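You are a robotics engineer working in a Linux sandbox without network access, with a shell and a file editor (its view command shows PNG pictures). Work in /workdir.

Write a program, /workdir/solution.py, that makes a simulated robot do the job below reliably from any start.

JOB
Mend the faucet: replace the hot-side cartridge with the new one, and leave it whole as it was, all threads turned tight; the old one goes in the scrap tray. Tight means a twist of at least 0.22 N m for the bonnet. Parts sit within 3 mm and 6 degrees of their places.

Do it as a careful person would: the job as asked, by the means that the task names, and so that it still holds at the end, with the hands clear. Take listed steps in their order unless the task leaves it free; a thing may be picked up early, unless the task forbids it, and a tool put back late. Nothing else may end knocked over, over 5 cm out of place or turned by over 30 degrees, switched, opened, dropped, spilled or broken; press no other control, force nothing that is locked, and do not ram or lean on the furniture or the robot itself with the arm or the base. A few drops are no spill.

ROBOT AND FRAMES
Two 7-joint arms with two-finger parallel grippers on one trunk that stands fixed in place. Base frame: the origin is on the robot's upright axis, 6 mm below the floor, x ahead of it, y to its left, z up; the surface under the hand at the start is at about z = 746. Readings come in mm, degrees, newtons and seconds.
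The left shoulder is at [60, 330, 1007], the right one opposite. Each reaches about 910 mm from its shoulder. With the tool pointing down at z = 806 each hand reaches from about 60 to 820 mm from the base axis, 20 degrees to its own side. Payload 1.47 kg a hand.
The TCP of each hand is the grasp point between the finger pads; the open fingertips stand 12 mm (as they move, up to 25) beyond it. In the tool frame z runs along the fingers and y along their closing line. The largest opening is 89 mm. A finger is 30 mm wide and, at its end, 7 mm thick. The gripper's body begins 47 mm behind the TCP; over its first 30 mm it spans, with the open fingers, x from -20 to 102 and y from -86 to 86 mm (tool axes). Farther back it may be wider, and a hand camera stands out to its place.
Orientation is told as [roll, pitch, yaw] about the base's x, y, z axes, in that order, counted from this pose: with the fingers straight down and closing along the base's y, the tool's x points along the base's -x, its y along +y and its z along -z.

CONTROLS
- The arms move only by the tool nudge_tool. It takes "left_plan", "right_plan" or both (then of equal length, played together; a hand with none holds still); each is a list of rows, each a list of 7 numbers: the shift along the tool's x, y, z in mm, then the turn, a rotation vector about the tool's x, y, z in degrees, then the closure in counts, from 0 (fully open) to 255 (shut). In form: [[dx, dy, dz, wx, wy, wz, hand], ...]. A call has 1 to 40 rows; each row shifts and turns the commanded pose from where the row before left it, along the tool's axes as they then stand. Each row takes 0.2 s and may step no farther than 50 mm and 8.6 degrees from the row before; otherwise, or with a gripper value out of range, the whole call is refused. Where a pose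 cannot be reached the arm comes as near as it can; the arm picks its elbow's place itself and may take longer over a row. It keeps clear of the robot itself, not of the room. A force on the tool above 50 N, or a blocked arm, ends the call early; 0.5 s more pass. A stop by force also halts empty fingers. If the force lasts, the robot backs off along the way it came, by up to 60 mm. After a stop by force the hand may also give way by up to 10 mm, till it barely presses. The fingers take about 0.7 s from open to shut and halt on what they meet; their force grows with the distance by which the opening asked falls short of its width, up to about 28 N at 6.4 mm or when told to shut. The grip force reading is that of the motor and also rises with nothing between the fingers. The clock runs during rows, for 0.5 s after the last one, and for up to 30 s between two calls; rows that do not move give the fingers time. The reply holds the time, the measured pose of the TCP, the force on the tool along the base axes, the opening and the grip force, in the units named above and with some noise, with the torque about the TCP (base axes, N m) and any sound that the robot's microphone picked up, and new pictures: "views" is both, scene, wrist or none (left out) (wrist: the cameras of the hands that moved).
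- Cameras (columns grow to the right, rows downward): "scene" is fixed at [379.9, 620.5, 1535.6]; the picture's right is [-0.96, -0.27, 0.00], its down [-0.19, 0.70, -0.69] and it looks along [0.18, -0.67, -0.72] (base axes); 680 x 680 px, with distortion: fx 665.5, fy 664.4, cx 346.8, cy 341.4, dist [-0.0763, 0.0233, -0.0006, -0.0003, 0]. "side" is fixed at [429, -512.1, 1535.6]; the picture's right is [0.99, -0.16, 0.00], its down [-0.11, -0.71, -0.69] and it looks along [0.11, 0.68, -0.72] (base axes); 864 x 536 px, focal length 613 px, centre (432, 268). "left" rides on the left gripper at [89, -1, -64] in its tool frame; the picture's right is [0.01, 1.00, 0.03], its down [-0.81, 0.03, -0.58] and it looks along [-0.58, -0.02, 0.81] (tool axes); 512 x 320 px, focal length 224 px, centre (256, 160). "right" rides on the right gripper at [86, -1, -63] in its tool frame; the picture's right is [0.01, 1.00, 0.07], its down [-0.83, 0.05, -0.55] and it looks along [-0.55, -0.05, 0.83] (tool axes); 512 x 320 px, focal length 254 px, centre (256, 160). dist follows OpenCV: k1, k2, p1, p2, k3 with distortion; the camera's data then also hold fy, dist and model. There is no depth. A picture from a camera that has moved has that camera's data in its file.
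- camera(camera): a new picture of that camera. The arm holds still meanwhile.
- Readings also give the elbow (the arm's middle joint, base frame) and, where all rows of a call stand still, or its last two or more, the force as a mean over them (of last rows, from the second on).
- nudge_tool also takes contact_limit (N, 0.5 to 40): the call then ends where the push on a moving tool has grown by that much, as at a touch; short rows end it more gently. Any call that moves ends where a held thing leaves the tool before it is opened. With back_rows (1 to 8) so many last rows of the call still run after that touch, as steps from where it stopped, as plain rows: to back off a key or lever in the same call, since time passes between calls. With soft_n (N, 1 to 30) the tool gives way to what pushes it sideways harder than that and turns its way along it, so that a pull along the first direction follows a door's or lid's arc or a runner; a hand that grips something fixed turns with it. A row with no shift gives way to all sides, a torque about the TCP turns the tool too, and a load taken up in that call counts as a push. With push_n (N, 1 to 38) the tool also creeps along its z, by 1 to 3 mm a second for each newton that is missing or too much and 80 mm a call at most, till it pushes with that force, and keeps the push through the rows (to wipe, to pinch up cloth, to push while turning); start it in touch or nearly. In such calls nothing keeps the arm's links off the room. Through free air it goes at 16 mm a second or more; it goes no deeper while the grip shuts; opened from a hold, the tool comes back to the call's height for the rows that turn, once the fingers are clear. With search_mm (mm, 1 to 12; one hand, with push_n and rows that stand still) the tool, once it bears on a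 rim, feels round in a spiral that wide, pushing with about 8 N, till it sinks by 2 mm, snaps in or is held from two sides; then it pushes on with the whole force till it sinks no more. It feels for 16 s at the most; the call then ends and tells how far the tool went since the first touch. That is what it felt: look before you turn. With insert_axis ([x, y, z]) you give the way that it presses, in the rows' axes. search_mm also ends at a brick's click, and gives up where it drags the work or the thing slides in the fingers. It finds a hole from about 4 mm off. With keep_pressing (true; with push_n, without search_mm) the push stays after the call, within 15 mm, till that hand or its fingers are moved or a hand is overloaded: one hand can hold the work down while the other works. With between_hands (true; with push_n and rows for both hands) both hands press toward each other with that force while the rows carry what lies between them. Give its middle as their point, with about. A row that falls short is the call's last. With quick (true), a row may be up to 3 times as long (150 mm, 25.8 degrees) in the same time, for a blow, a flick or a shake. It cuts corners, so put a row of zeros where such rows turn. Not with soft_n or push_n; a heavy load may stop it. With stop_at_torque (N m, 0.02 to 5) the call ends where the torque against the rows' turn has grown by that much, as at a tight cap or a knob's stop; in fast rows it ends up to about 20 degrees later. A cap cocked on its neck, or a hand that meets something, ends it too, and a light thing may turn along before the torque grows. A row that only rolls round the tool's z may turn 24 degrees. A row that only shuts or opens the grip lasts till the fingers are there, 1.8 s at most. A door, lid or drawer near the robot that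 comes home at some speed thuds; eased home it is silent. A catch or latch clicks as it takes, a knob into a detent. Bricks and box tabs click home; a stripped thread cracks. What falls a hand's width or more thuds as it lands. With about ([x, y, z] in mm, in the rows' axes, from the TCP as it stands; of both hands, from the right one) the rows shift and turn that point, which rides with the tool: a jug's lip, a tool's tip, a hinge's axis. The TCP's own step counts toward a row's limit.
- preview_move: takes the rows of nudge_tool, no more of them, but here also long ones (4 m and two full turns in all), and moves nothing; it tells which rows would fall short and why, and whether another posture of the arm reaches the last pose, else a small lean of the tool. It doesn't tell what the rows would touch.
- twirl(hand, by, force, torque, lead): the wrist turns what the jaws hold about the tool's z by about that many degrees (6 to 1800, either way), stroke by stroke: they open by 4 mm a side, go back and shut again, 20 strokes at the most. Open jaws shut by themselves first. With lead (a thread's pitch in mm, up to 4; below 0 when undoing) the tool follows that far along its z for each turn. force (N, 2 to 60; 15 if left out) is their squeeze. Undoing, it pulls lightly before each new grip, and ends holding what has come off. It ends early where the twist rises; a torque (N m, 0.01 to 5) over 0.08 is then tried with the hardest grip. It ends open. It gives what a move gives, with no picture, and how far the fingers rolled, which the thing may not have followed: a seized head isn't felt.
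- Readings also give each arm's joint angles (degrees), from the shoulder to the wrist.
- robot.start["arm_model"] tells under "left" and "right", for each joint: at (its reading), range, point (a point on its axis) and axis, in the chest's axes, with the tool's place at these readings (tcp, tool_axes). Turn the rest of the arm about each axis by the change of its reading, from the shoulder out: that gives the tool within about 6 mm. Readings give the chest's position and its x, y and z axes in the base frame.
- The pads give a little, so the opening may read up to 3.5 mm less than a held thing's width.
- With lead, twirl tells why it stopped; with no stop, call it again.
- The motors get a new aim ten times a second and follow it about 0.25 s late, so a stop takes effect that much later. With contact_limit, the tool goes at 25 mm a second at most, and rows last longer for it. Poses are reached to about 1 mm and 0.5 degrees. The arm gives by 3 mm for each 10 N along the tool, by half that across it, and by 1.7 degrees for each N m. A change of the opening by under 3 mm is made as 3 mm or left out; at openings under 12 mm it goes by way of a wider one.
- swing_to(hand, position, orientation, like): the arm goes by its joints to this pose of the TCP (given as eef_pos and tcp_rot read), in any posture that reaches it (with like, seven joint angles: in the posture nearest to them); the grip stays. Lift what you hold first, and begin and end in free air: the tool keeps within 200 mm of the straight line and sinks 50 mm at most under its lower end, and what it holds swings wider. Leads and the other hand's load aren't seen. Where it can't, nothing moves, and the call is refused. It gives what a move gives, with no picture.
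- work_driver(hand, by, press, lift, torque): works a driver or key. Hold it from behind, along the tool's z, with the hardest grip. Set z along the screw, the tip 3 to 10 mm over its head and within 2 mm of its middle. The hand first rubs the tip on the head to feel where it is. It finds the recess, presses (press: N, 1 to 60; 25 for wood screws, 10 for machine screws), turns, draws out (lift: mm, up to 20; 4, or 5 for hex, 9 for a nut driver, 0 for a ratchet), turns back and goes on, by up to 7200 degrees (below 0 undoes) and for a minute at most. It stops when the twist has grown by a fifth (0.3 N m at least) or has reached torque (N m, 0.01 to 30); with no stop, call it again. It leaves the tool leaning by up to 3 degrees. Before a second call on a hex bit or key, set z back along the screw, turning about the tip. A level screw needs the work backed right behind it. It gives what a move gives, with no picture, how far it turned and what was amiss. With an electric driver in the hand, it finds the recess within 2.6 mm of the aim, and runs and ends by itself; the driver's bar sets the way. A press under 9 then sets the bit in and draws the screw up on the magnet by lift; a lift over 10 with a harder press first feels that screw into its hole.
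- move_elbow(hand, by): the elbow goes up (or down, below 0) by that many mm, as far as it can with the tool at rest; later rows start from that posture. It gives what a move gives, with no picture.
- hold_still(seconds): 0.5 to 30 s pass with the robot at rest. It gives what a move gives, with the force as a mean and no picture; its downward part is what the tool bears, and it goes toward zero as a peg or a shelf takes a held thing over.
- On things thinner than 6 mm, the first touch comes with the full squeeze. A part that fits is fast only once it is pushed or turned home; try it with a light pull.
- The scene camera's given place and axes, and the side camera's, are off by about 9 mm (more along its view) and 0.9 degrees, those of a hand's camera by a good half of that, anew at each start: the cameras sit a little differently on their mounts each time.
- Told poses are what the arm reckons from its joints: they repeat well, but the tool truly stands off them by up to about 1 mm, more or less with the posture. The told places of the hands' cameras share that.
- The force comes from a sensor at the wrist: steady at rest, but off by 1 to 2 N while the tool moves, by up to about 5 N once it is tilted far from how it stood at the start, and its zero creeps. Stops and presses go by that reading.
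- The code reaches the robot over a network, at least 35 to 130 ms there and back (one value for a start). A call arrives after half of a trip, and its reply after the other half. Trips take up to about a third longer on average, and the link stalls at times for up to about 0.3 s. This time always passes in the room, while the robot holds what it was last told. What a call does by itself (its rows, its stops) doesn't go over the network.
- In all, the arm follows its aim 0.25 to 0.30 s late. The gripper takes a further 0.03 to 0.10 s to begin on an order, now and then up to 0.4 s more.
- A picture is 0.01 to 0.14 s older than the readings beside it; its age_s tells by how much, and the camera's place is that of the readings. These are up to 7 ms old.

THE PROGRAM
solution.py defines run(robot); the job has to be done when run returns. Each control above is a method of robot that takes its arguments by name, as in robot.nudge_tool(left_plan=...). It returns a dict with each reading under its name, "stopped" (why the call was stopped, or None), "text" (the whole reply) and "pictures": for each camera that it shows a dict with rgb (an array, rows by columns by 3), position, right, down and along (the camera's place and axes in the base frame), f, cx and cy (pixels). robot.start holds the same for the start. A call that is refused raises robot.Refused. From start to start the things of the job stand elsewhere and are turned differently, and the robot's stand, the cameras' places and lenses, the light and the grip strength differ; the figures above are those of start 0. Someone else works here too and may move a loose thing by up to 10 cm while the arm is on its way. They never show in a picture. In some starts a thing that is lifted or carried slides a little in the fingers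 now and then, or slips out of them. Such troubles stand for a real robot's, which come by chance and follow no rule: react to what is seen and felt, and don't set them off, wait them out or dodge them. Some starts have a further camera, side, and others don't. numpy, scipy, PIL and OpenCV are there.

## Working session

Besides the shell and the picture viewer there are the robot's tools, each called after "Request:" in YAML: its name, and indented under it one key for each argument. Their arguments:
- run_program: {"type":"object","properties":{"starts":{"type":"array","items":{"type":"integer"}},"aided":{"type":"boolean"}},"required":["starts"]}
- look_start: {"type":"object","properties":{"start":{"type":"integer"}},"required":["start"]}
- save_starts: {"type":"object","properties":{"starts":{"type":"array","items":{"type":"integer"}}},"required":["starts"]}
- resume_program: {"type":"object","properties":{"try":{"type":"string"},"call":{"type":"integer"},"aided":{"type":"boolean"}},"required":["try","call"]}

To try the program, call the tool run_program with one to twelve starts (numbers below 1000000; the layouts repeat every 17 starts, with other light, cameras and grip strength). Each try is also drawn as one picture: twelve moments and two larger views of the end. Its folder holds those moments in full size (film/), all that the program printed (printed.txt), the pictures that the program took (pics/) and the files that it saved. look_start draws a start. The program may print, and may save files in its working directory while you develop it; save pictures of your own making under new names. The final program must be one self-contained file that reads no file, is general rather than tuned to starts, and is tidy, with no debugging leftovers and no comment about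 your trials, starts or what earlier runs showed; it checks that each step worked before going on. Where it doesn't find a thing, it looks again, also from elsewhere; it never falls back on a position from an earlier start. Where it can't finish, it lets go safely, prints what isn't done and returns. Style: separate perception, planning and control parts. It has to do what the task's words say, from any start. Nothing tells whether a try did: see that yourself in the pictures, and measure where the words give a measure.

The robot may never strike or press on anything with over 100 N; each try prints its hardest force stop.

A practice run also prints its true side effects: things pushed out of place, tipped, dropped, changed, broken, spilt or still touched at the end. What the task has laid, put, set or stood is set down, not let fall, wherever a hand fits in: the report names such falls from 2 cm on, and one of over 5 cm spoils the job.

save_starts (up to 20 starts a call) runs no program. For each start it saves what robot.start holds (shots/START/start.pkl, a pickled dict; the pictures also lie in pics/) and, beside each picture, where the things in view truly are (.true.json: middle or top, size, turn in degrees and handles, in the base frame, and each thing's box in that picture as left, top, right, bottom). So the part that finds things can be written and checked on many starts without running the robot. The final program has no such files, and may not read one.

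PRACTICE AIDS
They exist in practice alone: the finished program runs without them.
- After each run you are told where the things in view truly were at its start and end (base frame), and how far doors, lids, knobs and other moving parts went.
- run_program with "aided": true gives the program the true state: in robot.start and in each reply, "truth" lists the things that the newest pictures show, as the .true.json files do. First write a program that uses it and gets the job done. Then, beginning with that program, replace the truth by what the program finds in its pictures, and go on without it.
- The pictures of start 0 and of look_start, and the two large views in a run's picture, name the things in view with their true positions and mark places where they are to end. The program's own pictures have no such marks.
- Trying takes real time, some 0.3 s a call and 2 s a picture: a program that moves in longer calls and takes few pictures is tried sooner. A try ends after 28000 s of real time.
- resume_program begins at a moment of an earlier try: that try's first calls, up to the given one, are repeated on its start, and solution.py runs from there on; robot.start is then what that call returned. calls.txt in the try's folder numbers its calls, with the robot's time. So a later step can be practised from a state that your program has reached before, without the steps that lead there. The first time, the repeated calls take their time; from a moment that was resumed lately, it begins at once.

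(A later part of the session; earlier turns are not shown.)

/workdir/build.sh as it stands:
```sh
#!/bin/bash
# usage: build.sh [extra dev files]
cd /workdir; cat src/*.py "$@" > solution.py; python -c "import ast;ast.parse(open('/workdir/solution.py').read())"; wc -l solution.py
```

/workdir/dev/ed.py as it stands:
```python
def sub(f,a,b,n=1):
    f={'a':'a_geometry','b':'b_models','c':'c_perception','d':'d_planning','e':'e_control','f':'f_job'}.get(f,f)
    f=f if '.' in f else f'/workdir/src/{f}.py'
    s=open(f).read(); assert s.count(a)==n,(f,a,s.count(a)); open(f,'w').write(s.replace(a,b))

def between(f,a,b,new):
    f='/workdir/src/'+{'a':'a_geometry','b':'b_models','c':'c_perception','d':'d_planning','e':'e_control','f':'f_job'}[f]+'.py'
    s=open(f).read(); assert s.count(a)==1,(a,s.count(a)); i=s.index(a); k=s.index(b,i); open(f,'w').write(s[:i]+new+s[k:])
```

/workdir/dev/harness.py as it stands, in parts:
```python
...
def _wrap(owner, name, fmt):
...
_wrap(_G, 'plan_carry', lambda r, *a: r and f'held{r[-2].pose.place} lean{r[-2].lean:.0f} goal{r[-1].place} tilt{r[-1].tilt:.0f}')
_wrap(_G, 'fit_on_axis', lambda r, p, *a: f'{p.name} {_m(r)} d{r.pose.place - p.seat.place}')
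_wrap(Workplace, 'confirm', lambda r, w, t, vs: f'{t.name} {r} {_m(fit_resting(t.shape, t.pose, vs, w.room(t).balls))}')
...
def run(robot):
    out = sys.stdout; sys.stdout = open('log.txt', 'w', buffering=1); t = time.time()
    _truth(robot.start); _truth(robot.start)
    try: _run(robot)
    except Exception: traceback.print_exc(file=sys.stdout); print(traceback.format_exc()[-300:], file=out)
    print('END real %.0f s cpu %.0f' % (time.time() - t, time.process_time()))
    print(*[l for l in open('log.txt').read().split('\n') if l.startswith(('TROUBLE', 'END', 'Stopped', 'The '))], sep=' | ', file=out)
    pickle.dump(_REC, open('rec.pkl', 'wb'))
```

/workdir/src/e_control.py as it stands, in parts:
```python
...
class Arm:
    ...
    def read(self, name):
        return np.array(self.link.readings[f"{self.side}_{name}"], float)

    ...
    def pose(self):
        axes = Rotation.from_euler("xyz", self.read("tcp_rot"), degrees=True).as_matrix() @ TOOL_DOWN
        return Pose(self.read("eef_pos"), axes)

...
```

View /workdir/my/m.png

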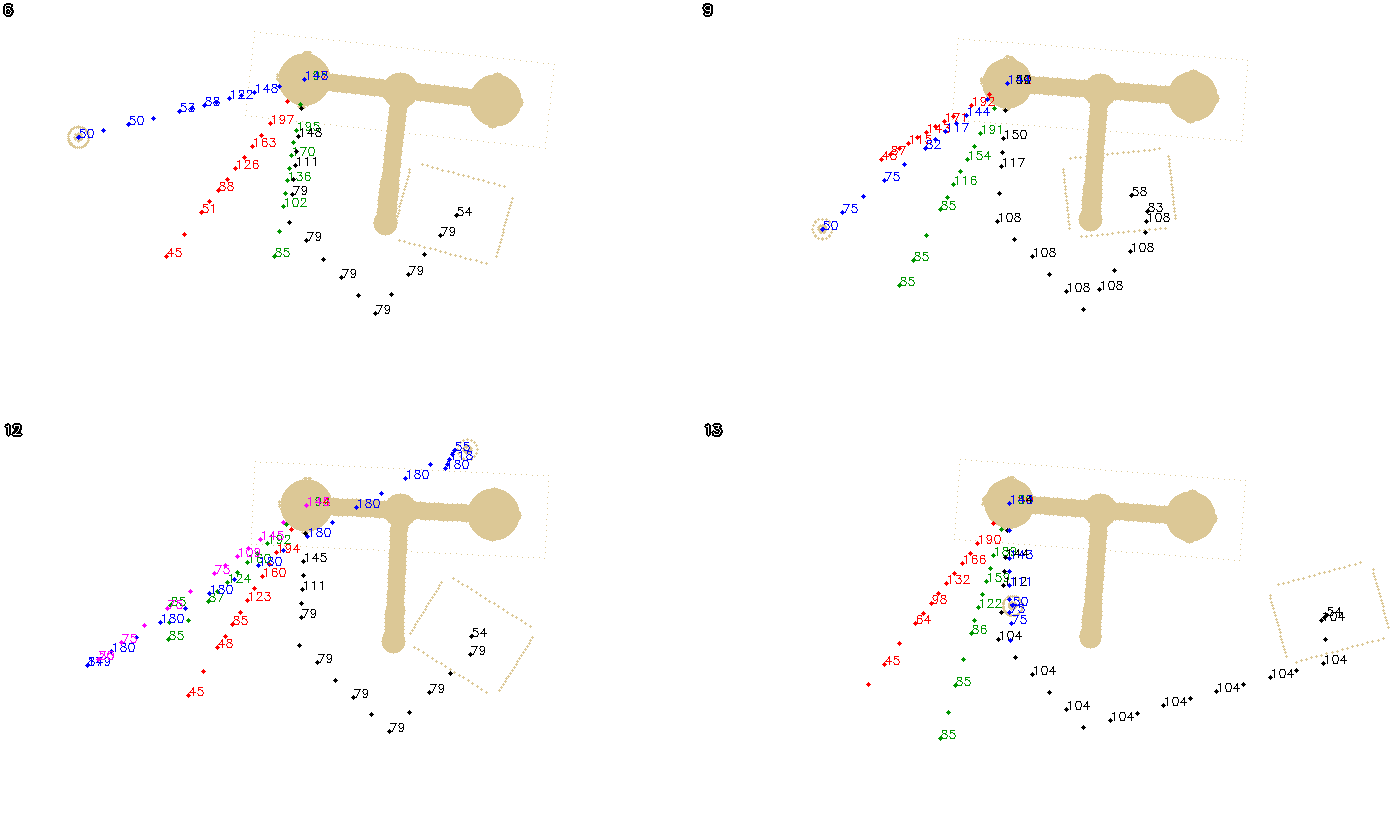

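```bash
cd /workdir && python - <<'E'
exec(open('/workdir/dev/ed.py').read())
sub('dev/harness.py',"_wrap(_G, 'fit_on_axis'","_wrap(_G, 'plan_rough_carry', lambda r, *a: r and f'held{r[-2].pose.place} w{r[-2].width:.0f} goal{r[-1].place} tilt{r[-1].tilt:.0f}')\n_wrap(_G, 'fit_on_axis'")
sub('dev/harness.py',"print(*[l for l in","print(*[l.replace('TROUBLE the','').replace(' out of the fingers','').replace(', and the old cartridge is in the scrap tray','')[:70] for l in")
E
./build.sh dev/harness.py
```

```text
1901 solution.py
```

Request:
run_program:
  starts: [1,6,16,15,5,12]
  aided: true

```text
start 1: the program ran to its end; ended at 605 s after 178 calls; force stops 0; side effects: none; picture: runs/030_start1/film.png
truly, at the start (base frame, mm): new cartridge middle [431.0, 109.0, 786.0], turned 169.0 degrees; bonnet middle [694.0, 169.0, 883.0], turned 53.0 degrees; hot cross handle middle [694.0, 169.0, 921.0], turned -94.0 degrees; bonnet middle [680.0, -51.0, 882.0], turned -94.0 degrees; cold cross handle middle [680.0, -51.0, 921.0], turned -94.0 degrees; scrap dish top [582.0, -165.0, 753.0], turned -79.0 degrees
truly, at the end (base frame, mm): new cartridge middle [694.0, 169.0, 887.0], turned -171.0 degrees; bonnet middle [694.0, 169.0, 882.0], turned -5.0 degrees; hot cross handle middle [694.0, 169.0, 921.0], turned -92.0 degrees; bonnet middle [680.0, -51.0, 882.0], turned -94.0 degrees; cold cross handle middle [680.0, -51.0, 921.0], turned -94.0 degrees; hot-side cartridge middle [582.0, -168.0, 790.0], turned -118.0 degrees; scrap dish top [582.0, -165.0, 753.0], turned -79.0 degrees; dark slat middle [570.0, -515.0, 756.0], turned 177.0 degrees; dark slat middle [579.0, -472.0, 756.0], turned 176.0 degrees; dark slat middle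 [573.0, -564.0, 756.0], turned 176.0 degrees
The faucet is mended. | END real 570 s cpu 64

start 6: the program ran to its end; ended at 2220 s after 772 calls; force stops 0; side effects: none; picture: runs/030_start6/film.png
truly, at the start (base frame, mm): new cartridge middle [613.0, 298.0, 776.0], turned 53.0 degrees; bonnet middle [677.0, 47.0, 871.0], turned 77.0 degrees; hot cross handle middle [677.0, 47.0, 908.0], turned -96.0 degrees; bonnet middle [654.0, -165.0, 870.0], turned -96.0 degrees; cold cross handle middle [654.0, -165.0, 908.0], turned -96.0 degrees; scrap dish top [528.0, -118.0, 745.0], turned -105.0 degrees; dark slat middle [495.0, -726.0, 748.0], turned 176.0 degrees; dark slat middle [527.0, -677.0, 748.0], turned 174.0 degrees; dark slat middle [532.0, -631.0, 748.0], turned 174.0 degrees; dark slat middle [537.0, -586.0, 748.0], turned 174.0 degrees; slatted base middle [534.0, -880.0, 799.0], turned -96.0 degrees; acorn cap middle [648.0, -713.0, 751.0], turned 115.0 degrees; acorn cap middle [629.0, -555.0, 751.0], turned 39.0 degrees; dark slat middle [587.0, -496.0, 748.0], turned -153.0 degrees; acorn cap middle [716.0, -662.0, 751.0], turned 96.0 degrees
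truly, at the end (base frame, mm): new cartridge middle [678.0, 49.0, 881.0], turned 3.0 degrees; bonnet middle [505.0, 223.0, 759.0], turned -133.0 degrees; hot cross handle middle [465.0, 100.0, 755.0], turned -99.0 degrees; bonnet middle [654.0, -165.0, 870.0], turned -96.0 degrees; cold cross handle middle [654.0, -165.0, 908.0], turned -96.0 degrees; hot-side cartridge middle [531.0, -117.0, 780.0], turned -70.0 degrees; scrap dish top [528.0, -118.0, 745.0], turned -105.0 degrees; dark slat middle [537.0, -586.0, 748.0], turned 174.0 degrees; dark slat middle [532.0, -631.0, 748.0], turned 174.0 degrees; dark slat middle [587.0, -496.0, 748.0], turned -153.0 degrees
 new cartridge slipped |  new cartridge is nowhere to be seen |  new cartridge is nowhere to be seen |  new cartridge is nowhere to be seen |  new cartridge is nowhere to be seen |  new cartridge is nowhere to be seen | Stopped, because the new cartridge is nowhere to be seen. Not done: se | END real 1685 s cpu 397

start 16: the program ran to its end; ended at 1016 s after 342 calls; force stops 0; side effects: tap handle hot on the floor; picture: runs/030_start16/film.png
truly, at the start (base frame, mm): new cartridge middle [490.0, 42.0, 768.0], turned 68.0 degrees; bonnet middle [660.0, 184.0, 865.0], turned 148.0 degrees; hot cross handle middle [660.0, 184.0, 902.0], turned -93.0 degrees; bonnet middle [649.0, -33.0, 863.0], turned -93.0 degrees; cold cross handle middle [649.0, -33.0, 902.0], turned -93.0 degrees; scrap dish top [530.0, -153.0, 736.0], turned -91.0 degrees; scrap tray middle [530.0, -153.0, 744.0], turned -91.0 degrees
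truly, at the end (base frame, mm): new cartridge middle [660.0, 184.0, 868.0], turned 89.0 degrees; bonnet middle [660.0, 184.0, 863.0], turned -114.0 degrees; hot cross handle middle [272.0, 468.0, 761.0], turned -92.0 degrees; bonnet middle [649.0, -33.0, 863.0], turned -93.0 degrees; cold cross handle middle [649.0, -33.0, 902.0], turned -93.0 degrees; hot-side cartridge middle [530.0, -154.0, 773.0], turned 22.0 degrees; scrap dish top [530.0, -153.0, 736.0], turned -91.0 degrees; dark slat middle [556.0, -503.0, 739.0], turned 177.0 degrees; dark slat middle [558.0, -457.0, 739.0], turned 177.0 degrees; dark slat middle [553.0, -549.0, 739.0], turned 177.0 degrees
 old cartridge slipped |  old cartridge slipped |  old cartridge slipped |  handle does not stay where it was seen | TROUBLE something is in the way of the left hand | TROUBLE something is in the way of the left hand | TROUBLE something is in the way of the left hand | TROUBLE something is in the way of the left hand | TROUBLE something is in the way of the left hand | Stopped, because something is in the way of the left hand. Not done: p |  left arm fell short of its aim | END real 878 s cpu 154

start 15: the program ran to its end; ended at 567 s after 163 calls; force stops 0; side effects: none; picture: runs/030_start15/film.png
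truly, at the start (base frame, mm): new cartridge middle [557.0, 317.0, 763.0], turned 91.0 degrees; bonnet middle [640.0, 112.0, 851.0], turned -62.0 degrees; hot cross handle middle [640.0, 112.0, 884.0], turned -86.0 degrees; bonnet middle [652.0, -84.0, 849.0], turned -86.0 degrees; cold cross handle middle [652.0, -84.0, 884.0], turned -86.0 degrees; scrap dish top [554.0, -241.0, 734.0], turned -67.0 degrees
truly, at the end (base frame, mm): new cartridge middle [640.0, 113.0, 853.0], turned 70.0 degrees; bonnet middle [640.0, 112.0, 849.0], turned 92.0 degrees; hot cross handle middle [640.0, 112.0, 884.0], turned -87.0 degrees; bonnet middle [652.0, -84.0, 849.0], turned -86.0 degrees; cold cross handle middle [652.0, -84.0, 884.0], turned -86.0 degrees; hot-side cartridge middle [554.0, -242.0, 767.0], turned -127.0 degrees; scrap dish top [554.0, -241.0, 734.0], turned -67.0 degrees; dark slat middle [546.0, -527.0, 738.0], turned -173.0 degrees
The faucet is mended. | END real 527 s cpu 75

start 5: the program ran to its end; ended at 783 s after 235 calls; force stops 0; side effects: none; picture: runs/030_start5/film.png
truly, at the start (base frame, mm): new cartridge middle [685.0, 258.0, 784.0], turned -17.0 degrees; bonnet middle [704.0, 165.0, 875.0], turned -90.0 degrees; hot cross handle middle [704.0, 165.0, 912.0], turned -90.0 degrees; bonnet middle [703.0, -43.0, 875.0], turned -90.0 degrees; cold cross handle middle [703.0, -43.0, 912.0], turned -90.0 degrees; scrap dish top [597.0, -191.0, 754.0], turned -76.0 degrees; scrap tray middle [597.0, -191.0, 761.0], turned -76.0 degrees
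truly, at the end (base frame, mm): new cartridge middle [705.0, 165.0, 879.0], turned -17.0 degrees; bonnet middle [704.0, 165.0, 875.0], turned -87.0 degrees; hot cross handle middle [704.0, 165.0, 912.0], turned -90.0 degrees; bonnet middle [703.0, -43.0, 875.0], turned -90.0 degrees; cold cross handle middle [703.0, -43.0, 912.0], turned -90.0 degrees; hot-side cartridge middle [598.0, -191.0, 789.0], turned -120.0 degrees; scrap dish top [597.0, -191.0, 754.0], turned -76.0 degrees
 handle slipped |  handle slipped |  handle slipped | The faucet is mended. | END real 722 s cpu 136

start 12: the program ran to its end; ended at 567 s after 171 calls; force stops 0; side effects: none; picture: runs/030_start12/film.png
truly, at the start (base frame, mm): new cartridge middle [733.0, -30.0, 769.0], turned 43.0 degrees; bonnet middle [671.0, 149.0, 862.0], turned -167.0 degrees; hot cross handle middle [671.0, 149.0, 898.0], turned -93.0 degrees; bonnet middle [661.0, -59.0, 861.0], turned -93.0 degrees; cold cross handle middle [661.0, -59.0, 898.0], turned -93.0 degrees; scrap dish top [526.0, -34.0, 738.0], turned 58.0 degrees; scrap tray middle [526.0, -34.0, 746.0], turned 58.0 degrees
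truly, at the end (base frame, mm): new cartridge middle [671.0, 149.0, 865.0], turned 43.0 degrees; bonnet middle [671.0, 149.0, 861.0], turned 116.0 degrees; hot cross handle middle [671.0, 149.0, 898.0], turned -92.0 degrees; bonnet middle [661.0, -59.0, 861.0], turned -93.0 degrees; cold cross handle middle [661.0, -59.0, 898.0], turned -93.0 degrees; hot-side cartridge middle [528.0, -35.0, 773.0], turned -117.0 degrees; scrap dish top [526.0, -34.0, 738.0], turned 58.0 degrees; dark slat middle [553.0, -409.0, 741.0], turned -176.0 degrees; dark slat middle [571.0, -488.0, 741.0], turned 177.0 degrees; dark slat middle [568.0, -534.0, 741.0], turned 177.0 degrees
The faucet is mended. | END real 548 s cpu 68
```

```bash
cd /workdir && ls && wc -l src/* && cat build.sh && cat lg.sh && ls runs | tail -30
```

```text
build.sh
dev
lg.sh
mont.py
my
pics
runs
shots
solution.py
src
start0
tr.py
  113 src/a_geometry.py
  320 src/b_models.py
  417 src/c_perception.py
  300 src/d_planning.py
  150 src/e_control.py
  522 src/f_job.py
 1822 total
#!/bin/bash
# usage: build.sh [extra dev files]
cd /workdir; cat src/*.py "$@" > solution.py; python -c "import ast;ast.parse(open('/workdir/solution.py').read())"; wc -l solution.py
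#!/bin/bash
# lg.sh run [pattern] [width]
sed -E 's/  */ /g; s/left_p=/n/; s/right_=/Rn/; s/contac=/c/; s/\[ /[/g; s/ \]/]/g; s/ [a-z_<>]+>([a-z_]+>[a-z_]+)/ \1/; s/ Mz [-0-9.]+//; s/positi=.*like=\[[^]]*\]//; s/ [0-9.]+s$//' /workdir/runs/$1/log.txt | grep -E "${2:-.}" | cut -c1-${3:-200}
022_start16
022_start2
022_start9
023_start0
023_start1
023_start10
023_start14
023_start6
023_start9
024_start6
025_start6
026_start6
027_start6
028_start6
029_start0
029_start1
029_start11
029_start13
029_start15
029_start4
029_start5
029_start6
029_start7
029_start8
030_start1
030_start12
030_start15
030_start16
030_start5
030_start6
```

```bash
cd /workdir && cat src/a_geometry.py src/b_models.py
```

```text
"""Replace the hot-side cartridge of a bridge faucet with a two-armed robot.

The file has five parts: geometry, perception, planning, control and the job itself.
Lengths are in mm, angles in degrees, and places in the robot's base frame.
"""
from contextlib import suppress
from dataclasses import dataclass, field, replace
from functools import cached_property, partial
from itertools import product
from operator import itemgetter

import cv2
import numpy as np
from scipy import ndimage
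from scipy.linalg import eigvalsh
from scipy.optimize import least_squares
from scipy.spatial.transform import Rotation

# ======================================================================================
# Geometry
# ======================================================================================

UP = np.array([0.0, 0.0, 1.0])
TOOL_DOWN = np.diag([-1.0, 1.0, -1.0])


class Trouble(Exception):
    """A step that could not be done. Its cost is taken from the patience for trying again."""
    cost = 3


class Mishap(Trouble):
    """Trouble that comes by chance, such as a part that slips or is moved."""
    cost = 1


def unit(vector):
    return vector / np.maximum(np.linalg.norm(vector, axis=-1, keepdims=True), 1e-9)


def turn(vector):
    """The rotation matrix of a rotation vector."""
    return cv2.Rodrigues(np.radians(vector, dtype=float))[0]


def turn_vector(matrix):
    return Rotation.from_matrix(matrix).as_rotvec(degrees=True)


def attitude(heading, tilt, spin=0.0):
    """The axes of a thing whose own z is tilted toward a heading."""
    return turn(UP * heading) @ turn([0, tilt, 0]) @ turn(UP * spin)


def swing(source, target):
    """The shortest rotation vector that takes one direction to another."""
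    normal = np.cross(source, target)
    return unit(normal) * np.degrees(np.arctan2(np.linalg.norm(normal), source @ target))


def level(angle):
    """Horizontal unit vectors at the given bearings."""
    angle = np.radians(angle)
    return np.stack([np.cos(angle), np.sin(angle), np.zeros_like(angle)], axis=-1)


def bearing(vector):
    return np.degrees(np.arctan2(vector[1], vector[0]))


def at_height(point, z):
    return np.array([point[0], point[1], z])


def apart(first, second):
    """Horizontal distance."""
    return np.linalg.norm((first - second)[..., :2], axis=-1)


@dataclass
class Pose:
    place: np.ndarray
    axes: np.ndarray = field(default_factory=lambda: np.eye(3))

    @property
    def z(self):
        return self.axes[:, 2]

    @property
    def tilt(self):
        return np.degrees(np.arccos(np.clip(self.axes[2, 2], -1, 1)))

    def apply(self, points):
        return np.asarray(points, float) @ self.axes.T + self.place

    def local(self, points):
        return (points - self.place) @ self.axes

    def inverse(self):
        return Pose(-self.place @ self.axes, self.axes.T)

    def shifted(self, shift):
        return Pose(self.place + shift, self.axes)

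    def __matmul__(self, other):
        return Pose(self.apply(other.place), self.axes @ other.axes)


def tool_pose(place, yaw, lean=0.0):
    """Fingers down, turned by yaw; a positive lean about the closing line lifts the camera."""
    return Pose(np.asarray(place, float), attitude(yaw, lean) @ TOOL_DOWN)


# ======================================================================================
# Models of the things. They are given for a faucet whose handles are 200 mm apart; the
# true size is measured.
# ======================================================================================

BENCH_Z = 746.0
HANDLE_SPACING = 200.0
CAP_HEIGHT = 170.0
CAP_RADIUS = 6.3
HANDLE_SEAT = 142.8
BONNET_SEAT = 103.0
THREAD_START = 108.7
CARTRIDGE_SEAT = 91.7
SOCKET_TOP = 115.3
STEM_TOP = 158.7
BLOCK_HALF = np.array([44.0, 157.0])
BLOCK_HEIGHT = 24.0
TRAY_HEIGHT = 22.0
TRAY_FLOOR = 4.0
LEAFLET_WIDTH = 420.0
LEAFLET_HEIGHT = 275.0
LEAFLET_SLOPE = 0.5
THREAD_PITCH = 2.2


def line(start, end, spacing):
    start, end = np.array(start, float), np.array(end, float)
    return np.linspace(start, end, int(np.linalg.norm((end - start)[:3]) / spacing) + 2)


class Lathe:
    """A solid of revolution. Profile rows: height, radius, whether that ring shows as a line."""

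    def __init__(self, profile, scale, frame=None):
        profile = np.array(profile, float)
        self.z, self.r = profile[:, :2].T * scale
        self.marked = profile[:, 2] > 0
        self.frame = frame or Pose(np.zeros(3))
        counts = (6 + 2.4 * self.r).astype(int)
        self.ring = np.repeat(np.arange(len(counts)), counts)
        self.out = level(np.concatenate([np.arange(n) * 360 / n for n in counts]))
        self.rings = self.out * self.r[self.ring, None] + UP * self.z[self.ring, None]

    def contains(self, points):
        local = self.frame.local(points)
        limit = np.interp(local[..., 2], self.z, self.r, left=0, right=0)
        return np.hypot(local[..., 0], local[..., 1]) < limit - 0.25

    def contour(self, eye):
        """Points and tangents of the outline and of the marked rings, as seen from eye."""
        eye = self.frame.local(eye)
        dz = np.diff(np.r_[self.z[0], self.z, self.z[-1]])
        dr = np.diff(np.r_[0, self.r, 0])
        sight = eye - self.rings
        radial = np.sum(sight * self.out, axis=1)
        below, above = (dz[i] * radial - dr[i] * sight[:, 2] > 0 for i in (self.ring, self.ring + 1))
        shown = (below != above) | (self.marked[self.ring] & below)
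        points, tangents = [self.rings[shown]], [self.out[shown][:, [1, 0, 2]] * [-1, 1, 0]]
        for z, r, rise, flare in zip(self.z, self.r, dz[1:-1], dr[1:-1]):
            cosine = (r + flare * (eye[2] - z) / max(rise, 1e-6)) / max(np.hypot(*eye[:2]), 1e-6)
            if rise < 1.5 or abs(cosine) >= 1:
                continue
            count = int(np.hypot(rise, flare) / 2.5) + 1
            share = (np.arange(count)[:, None] + 0.5) / count
            for out in level(bearing(eye) + np.degrees(np.arccos(cosine)) * np.array([-1, 1])):
                points.append(out * (r + share * flare) + UP * (z + share * rise))
                tangents.append(np.tile(unit(out * flare + UP * rise), (count, 1)))
        return self.frame.apply(np.vstack(points)), np.vstack(tangents) @ self.frame.axes.T


class Shape:
    """A turned part. Its frame stands at the middle of its foot, z along its axis.

    It looks the same again after a turn by period.
    """

    def __init__(self, lathes, period=1):
        self.lathes, self.period = lathes, period
        self.points = np.vstack([lathe.frame.apply(lathe.rings) for lathe in lathes])
        self.height = self.points[:, 2].max()
        self.middle = UP * self.height / 2
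        self.box = np.array([[self.points.min(axis=0), self.points.max(axis=0)]])

    def contour(self, eye):
        points, tangents = map(np.vstack, zip(*(lathe.contour(eye) for lathe in self.lathes)))
        probes = points[:, None] + unit(eye - points)[:, None] * np.geomspace(1, 55, 18)[:, None]
        hidden = np.any([lathe.contains(probes) for lathe in self.lathes], axis=(0, 2))
        return points[~hidden], tangents[~hidden]


class Rim:
    """A tray, known by its rim and the edge of its floor. Its frame lies on the bench, under its middle."""

    def __init__(self, length, width):
        self.half, self.period = np.array([length, width]) / 2, 180
        self.middle = UP * TRAY_HEIGHT
        x, y = self.half
        sides = [line([9 - x, s * y, 0], [x - 9, s * y, 0], 3) for s in (-1, 1)]
        sides += [line([s * x, 9 - y, 0], [s * x, y - 9, 0], 2) for s in (-1, 1)]
        foot = np.vstack(sides)
        self.rim, self.floor_edge = foot + self.middle, foot * [1 - 4.5 / x, 1 - 4.5 / y, 0] + UP * 5
        self.tangents = np.vstack([np.tile(unit(s[1] - s[0]), (len(s), 1)) for s in sides])
        self.points = np.vstack([self.rim, foot])

    def contour(self, eye):
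        sight = eye - self.floor_edge
        shown = self.surrounds(self.floor_edge + sight * (self.rim - self.floor_edge)[:, 2:] / sight[:, 2:], 4)
        return np.vstack([self.rim, self.floor_edge[shown]]), np.vstack([self.tangents, self.tangents[shown]])

    def surrounds(self, points, margin=0.0):
        return np.all(np.abs(points[..., :2]) < self.half - margin, axis=-1)


def resting(shape, axes, middle, floor):
    """The pose in which a shape, turned so, rests on a floor with its middle over a point."""
    place = middle - axes @ shape.middle
    return Pose(at_height(place, floor - (shape.points @ axes[2]).min()), axes)


@dataclass
class Pinch:
    """A spot at which a part can be taken, in the part's frame, and the ways to come at it.

    Turned by each of the yaws, the pads close along y on the point. The tool may lean about that line,
    while the fingertips keep above the height of the shoulder.
    """
    point: np.ndarray
    width: float
    yaws: range
    leans: tuple = (*range(-32, 33, 8), 45, 60)
    shoulder: float = 0.0


@dataclass(eq=False)
class Thing:
    """Something that can be moved, and the pose in which it was last seen or left.

    rests lists the (tilt, spin) pairs in which it can lie. The pinches are in order of choice;
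    the spare ones serve when it has fallen over.
    lift is how far a part has to rise to be well clear of its seat. tint is 1 if it has to look
    like brass and -1 if it has to look grey; sure is the score from which a match is believed.
    sizes lists the shapes to choose from for a thing whose size does not go with the faucet's.
    """
    name: str
    shape: object
    rests: tuple = ((0, 0),)
    pinches: tuple = ()
    spare_pinches: tuple = ()
    lift: float = 50.0
    tint: int = 0
    sure: float = 0.3
    slides_out: bool = False
    sizes: tuple = ()
    pose: Pose = None
    seat: Pose = None
    mounted: bool = False

    @property
    def middle(self):
        return self.pose.apply(self.shape.middle)

    @property
    def foot(self):
        """The height of its lowest point."""
        return self.pose.apply(self.shape.points)[:, 2].min()

    @property
    def balls(self):
        points = self.pose.apply(self.shape.points[::2])
        return np.c_[points, np.full(len(points), 2.0)]

    def attitudes(self):
        """The ways in which it can be turned while at rest."""
        return [attitude(heading, tilt, spin) for tilt, spin in self.rests
                for heading in (range(0, 360, 15) if tilt % 180 else range(0, self.shape.period, 10))]


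def cartridge(name, scale, tint):
    body = Lathe([(0, 10.6, 1), (14, 10.7, 0), (27, 10.8, 0), (34, 10.6, 1), (34, 4, 1), (50, 4, 0),
                  (66, 4, 0), (67, 3, 0)], scale)
    stem = Pinch(UP * (34 * scale + 30), 8 * scale, range(0, 180, 15), shoulder=34 * scale + 3)
    stem_end = Pinch(UP * (67 * scale + 10), 8 * scale, range(0, 180, 4), tuple(range(-35, 36, 2)))
    waist = Pinch(UP * 23 * scale, 21.5 * scale, range(1))
    return Thing(name, Shape([body]), ((0, 0), (90, 0)), (stem, stem_end), (waist,),
                 tint=tint, slides_out=True)


def bonnet(scale):
    body = Lathe([(0, 16, 1), (0, 21, 1), (19, 21, 0), (24.5, 20, 1), (29.5, 10.3, 1), (35.2, 8.7, 1),
                  (35.2, 4.6, 1)], scale)
    wall = Pinch(UP * 12 * scale, 41 * scale, range(0, 180, 15))
    rests = (0, 0), (90, 0), (137, 0), (180, 0)
    return Thing("bonnet", Shape([body]), rests, (wall,), (wall,), lift=85)


def handle(scale):
    hub = Lathe([(0, 4.5, 1), (0, 9.8, 1), (5, 9.6, 0), (14, 7.2, 0), (22, 10.6, 0), (23.5, 10.6, 1),
                 (26.6, 8.6, 0), (27.2, CAP_RADIUS, 1)], scale)
    spoke = [(6, 3.7, 0), (19.5, 3.1, 0), (21.8, 5.3, 0), (26, 5.4, 0), (28.5, 3, 0)]
    spokes = [Lathe(spoke, scale, Pose(UP * 18 * scale, attitude(yaw, 90))) for yaw in range(0, 360, 90)]
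    opposite = Pinch(UP * 18 * scale, 56 * scale, range(0, 180, 90))
    adjacent = Pinch(np.array([17, 0, 18]) * scale, 45 * scale, range(45, 360, 90))
    rests = (0, 0), (39, 0), (42, 22), (51, 45), (42, 68), (180, 0)
    pinches = opposite, adjacent
    return Thing("handle", Shape([hub] + spokes, period=90), rests, pinches, pinches, lift=45)


def scrap_tray():
    sizes = tuple(Rim(length, width) for length in (106, 114, 122, 130) for width in (81, 88, 95))
    return Thing("scrap tray", Rim(118, 88), tint=-1, sure=0.38, sizes=sizes)


class Faucet:
    """The fixed body of the faucet, placed by the caps of its two handles.

    Its frame lies on the bench between the pillars, with x pointing away from the spout.
    """

    def __init__(self, hot, cold):
        self.hot, self.cold = self.caps = np.array([hot, cold])
        self.scale = apart(hot, cold) / HANDLE_SPACING
        self.bench = (hot[2] + cold[2]) / 2 - CAP_HEIGHT * self.scale
        self.yaw = bearing(hot - cold) % 180 - 90
        self.frame = Pose(at_height((hot + cold) / 2, self.bench), turn(UP * self.yaw))
        self.block_top = self.bench + BLOCK_HEIGHT * self.scale
        cold_y = 100 * np.sign(self.frame.local(cold)[1])
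        chains = [[(0, -100, 85, 10), (0, 100, 85, 10)], [(0, 0, 85, 19), (0, 0, 116, 17)],
                  [(0, 0, 113, 10), (-42, 0, 117, 10), (-86, 0, 138, 10), (-112, 0, 141, 11),
                   (-136, 0, 126, 11), (-140, 0, 102, 13)],
                  [(0, cold_y, 112, 22), (0, cold_y, 122, 22), (0, cold_y, 140, 11), (0, cold_y, 164, 12)],
                  [(-24, cold_y, 161, 6), (24, cold_y, 161, 6)],
                  [(0, cold_y - 24, 161, 6), (0, cold_y + 24, 161, 6)]]
        chains += [[(0, y, 20, 28), (0, y, 45, 15), (0, y, 80, 20), (0, y, 96, 20)] for y in (-100, 100)]
        balls = np.vstack([line(a, b, 5) for chain in chains for a, b in zip(chain, chain[1:])])
        self.balls = np.c_[self.frame.apply(balls[:, :3] * self.scale), balls[:, 3] * self.scale]
        ring = np.c_[BLOCK_HALF * [(1, 1), (1, -1), (-1, -1), (-1, 1), (1, 1)], np.full(5, BLOCK_HEIGHT)]
        edge = self.frame.apply(np.vstack([line(a, b, 6) for a, b in zip(ring, ring[1:])]) * self.scale)
        self.block_edge = np.c_[edge, np.zeros(len(edge))]

    def on_axis(self, height):
        """The point on the hot side's axis at a height of the model."""
        return at_height(self.hot, self.bench + height * self.scale)

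    def detours(self, start, end):
        """Points by which to go from one place to another: none, then ever wider round the spout."""
        (x0, y0), (x1, y1) = self.frame.local(np.array([start[:3], end[:3]]))[:, :2]
        front = -150 * self.scale
        points = self.frame.apply([(min(x0, front), y0, 0), (front - 90, 0, 0), (min(x1, front), y1, 0)])
        return [points[choice] for choice in ([], [0], [2], [0, 1], [1, 2], [0, 1, 2])]

    def off_block(self, points):
        """How far points lie outside the block's footprint."""
        return (np.abs(self.frame.local(points)[..., :2]) - BLOCK_HALF * self.scale).max(axis=-1)


def fingertip(opening):
    """How far the fingertips stand beyond the TCP."""
    return 24.5 - 12.5 * (max(opening, 0) / 89) ** 2.3


def finger_boxes(opening):
    """Boxes (low corner, high corner) in the tool frame that hold the fingers and their links."""
    tip, gap = fingertip(opening), opening / 2
    one = np.array([[(-15, gap, tip - 12), (15, gap + 7, tip)],
                    [(-15, gap, tip - 50), (15, gap + 14, tip - 10)],
                    [(-15, gap - 2, tip - 65), (15, gap + 28, tip - 42)],
                    [(-8, 0.5 * gap, tip - 100), (8, 52 + 0.8 * gap, tip - 60)]])
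    return np.vstack([one, np.sort(one * [1, -1, 1], axis=1)])


BODY_BOXES = np.array([[(-28, -52, -85), (28, 52, -47)],
                       [(-33, -52, -120), (33, 52, -85)],
                       [(-39, -53, -200), (39, 53, -120)],
                       [(-60, -46, -124), (-30, 46, -81)],
                       [(70, -20, -104), (118, 20, -55)],
                       [(30, -8, -130), (85, 8, -82)],
                       [(-55, -55, -300), (55, 55, -195)]], float)


def corners(boxes):
    choice = np.indices((2, 2, 2)).reshape(3, -1).T
    return np.where(choice, boxes[:, 1:], boxes[:, :1])


class Room:
    """What stands on the bench: it hides things from the cameras and is in the hands' way."""

    def __init__(self, faucet, leaflet, things):
        self.faucet, self.leaflet = faucet, leaflet
        self.trays = [thing for thing in things if isinstance(thing.shape, Rim)]
        self.levels = faucet.bench, faucet.bench + TRAY_FLOOR, faucet.block_top
        self.balls = np.vstack([faucet.balls] + [thing.balls for thing in things])
        self.solids = np.vstack([self.balls, faucet.block_edge])

    def floor(self, points):
        """The level under some points: the bench, the tray's floor or the faucet's block."""
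        in_tray = np.any([tray.shape.surrounds(tray.pose.local(points)) for tray in self.trays], axis=0)
        return np.take(self.levels, np.where(self.faucet.off_block(points) < 0, 2, in_tray))

    def gap(self, pose, boxes):
        """The least distance from some boxes to the faucet, the things and the leaflet."""
        local = pose.local(self.solids[:, :3])[:, None]
        outside = np.maximum(np.maximum(boxes[:, 0] - local, local - boxes[:, 1]), 0)
        x, _, z = self.leaflet.local(pose.apply(corners(boxes))).T
        return min((np.linalg.norm(outside, axis=2) - self.solids[:, 3:]).min(),
                   np.maximum(0.9 * (LEAFLET_SLOPE * z - x), z - LEAFLET_HEIGHT).min())

    def off_floor(self, pose, boxes, least):
        points = pose.apply(corners(boxes))
        return np.all(points[..., 2] > self.floor(points) + least)

    def clearance(self, pose, opening, hold=None):
        """The gap around a hand and what it holds; zero where the hand would meet the floor."""
        fingers = finger_boxes(opening)
        if not (self.off_floor(pose, fingers, 0.5) and self.off_floor(pose, BODY_BOXES, 4)):
            return 0.0
        gap = self.gap(pose, np.vstack([fingers, BODY_BOXES]))
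        return min(gap, self.gap(pose @ hold.pose, hold.part.shape.box)) if hold else gap
```

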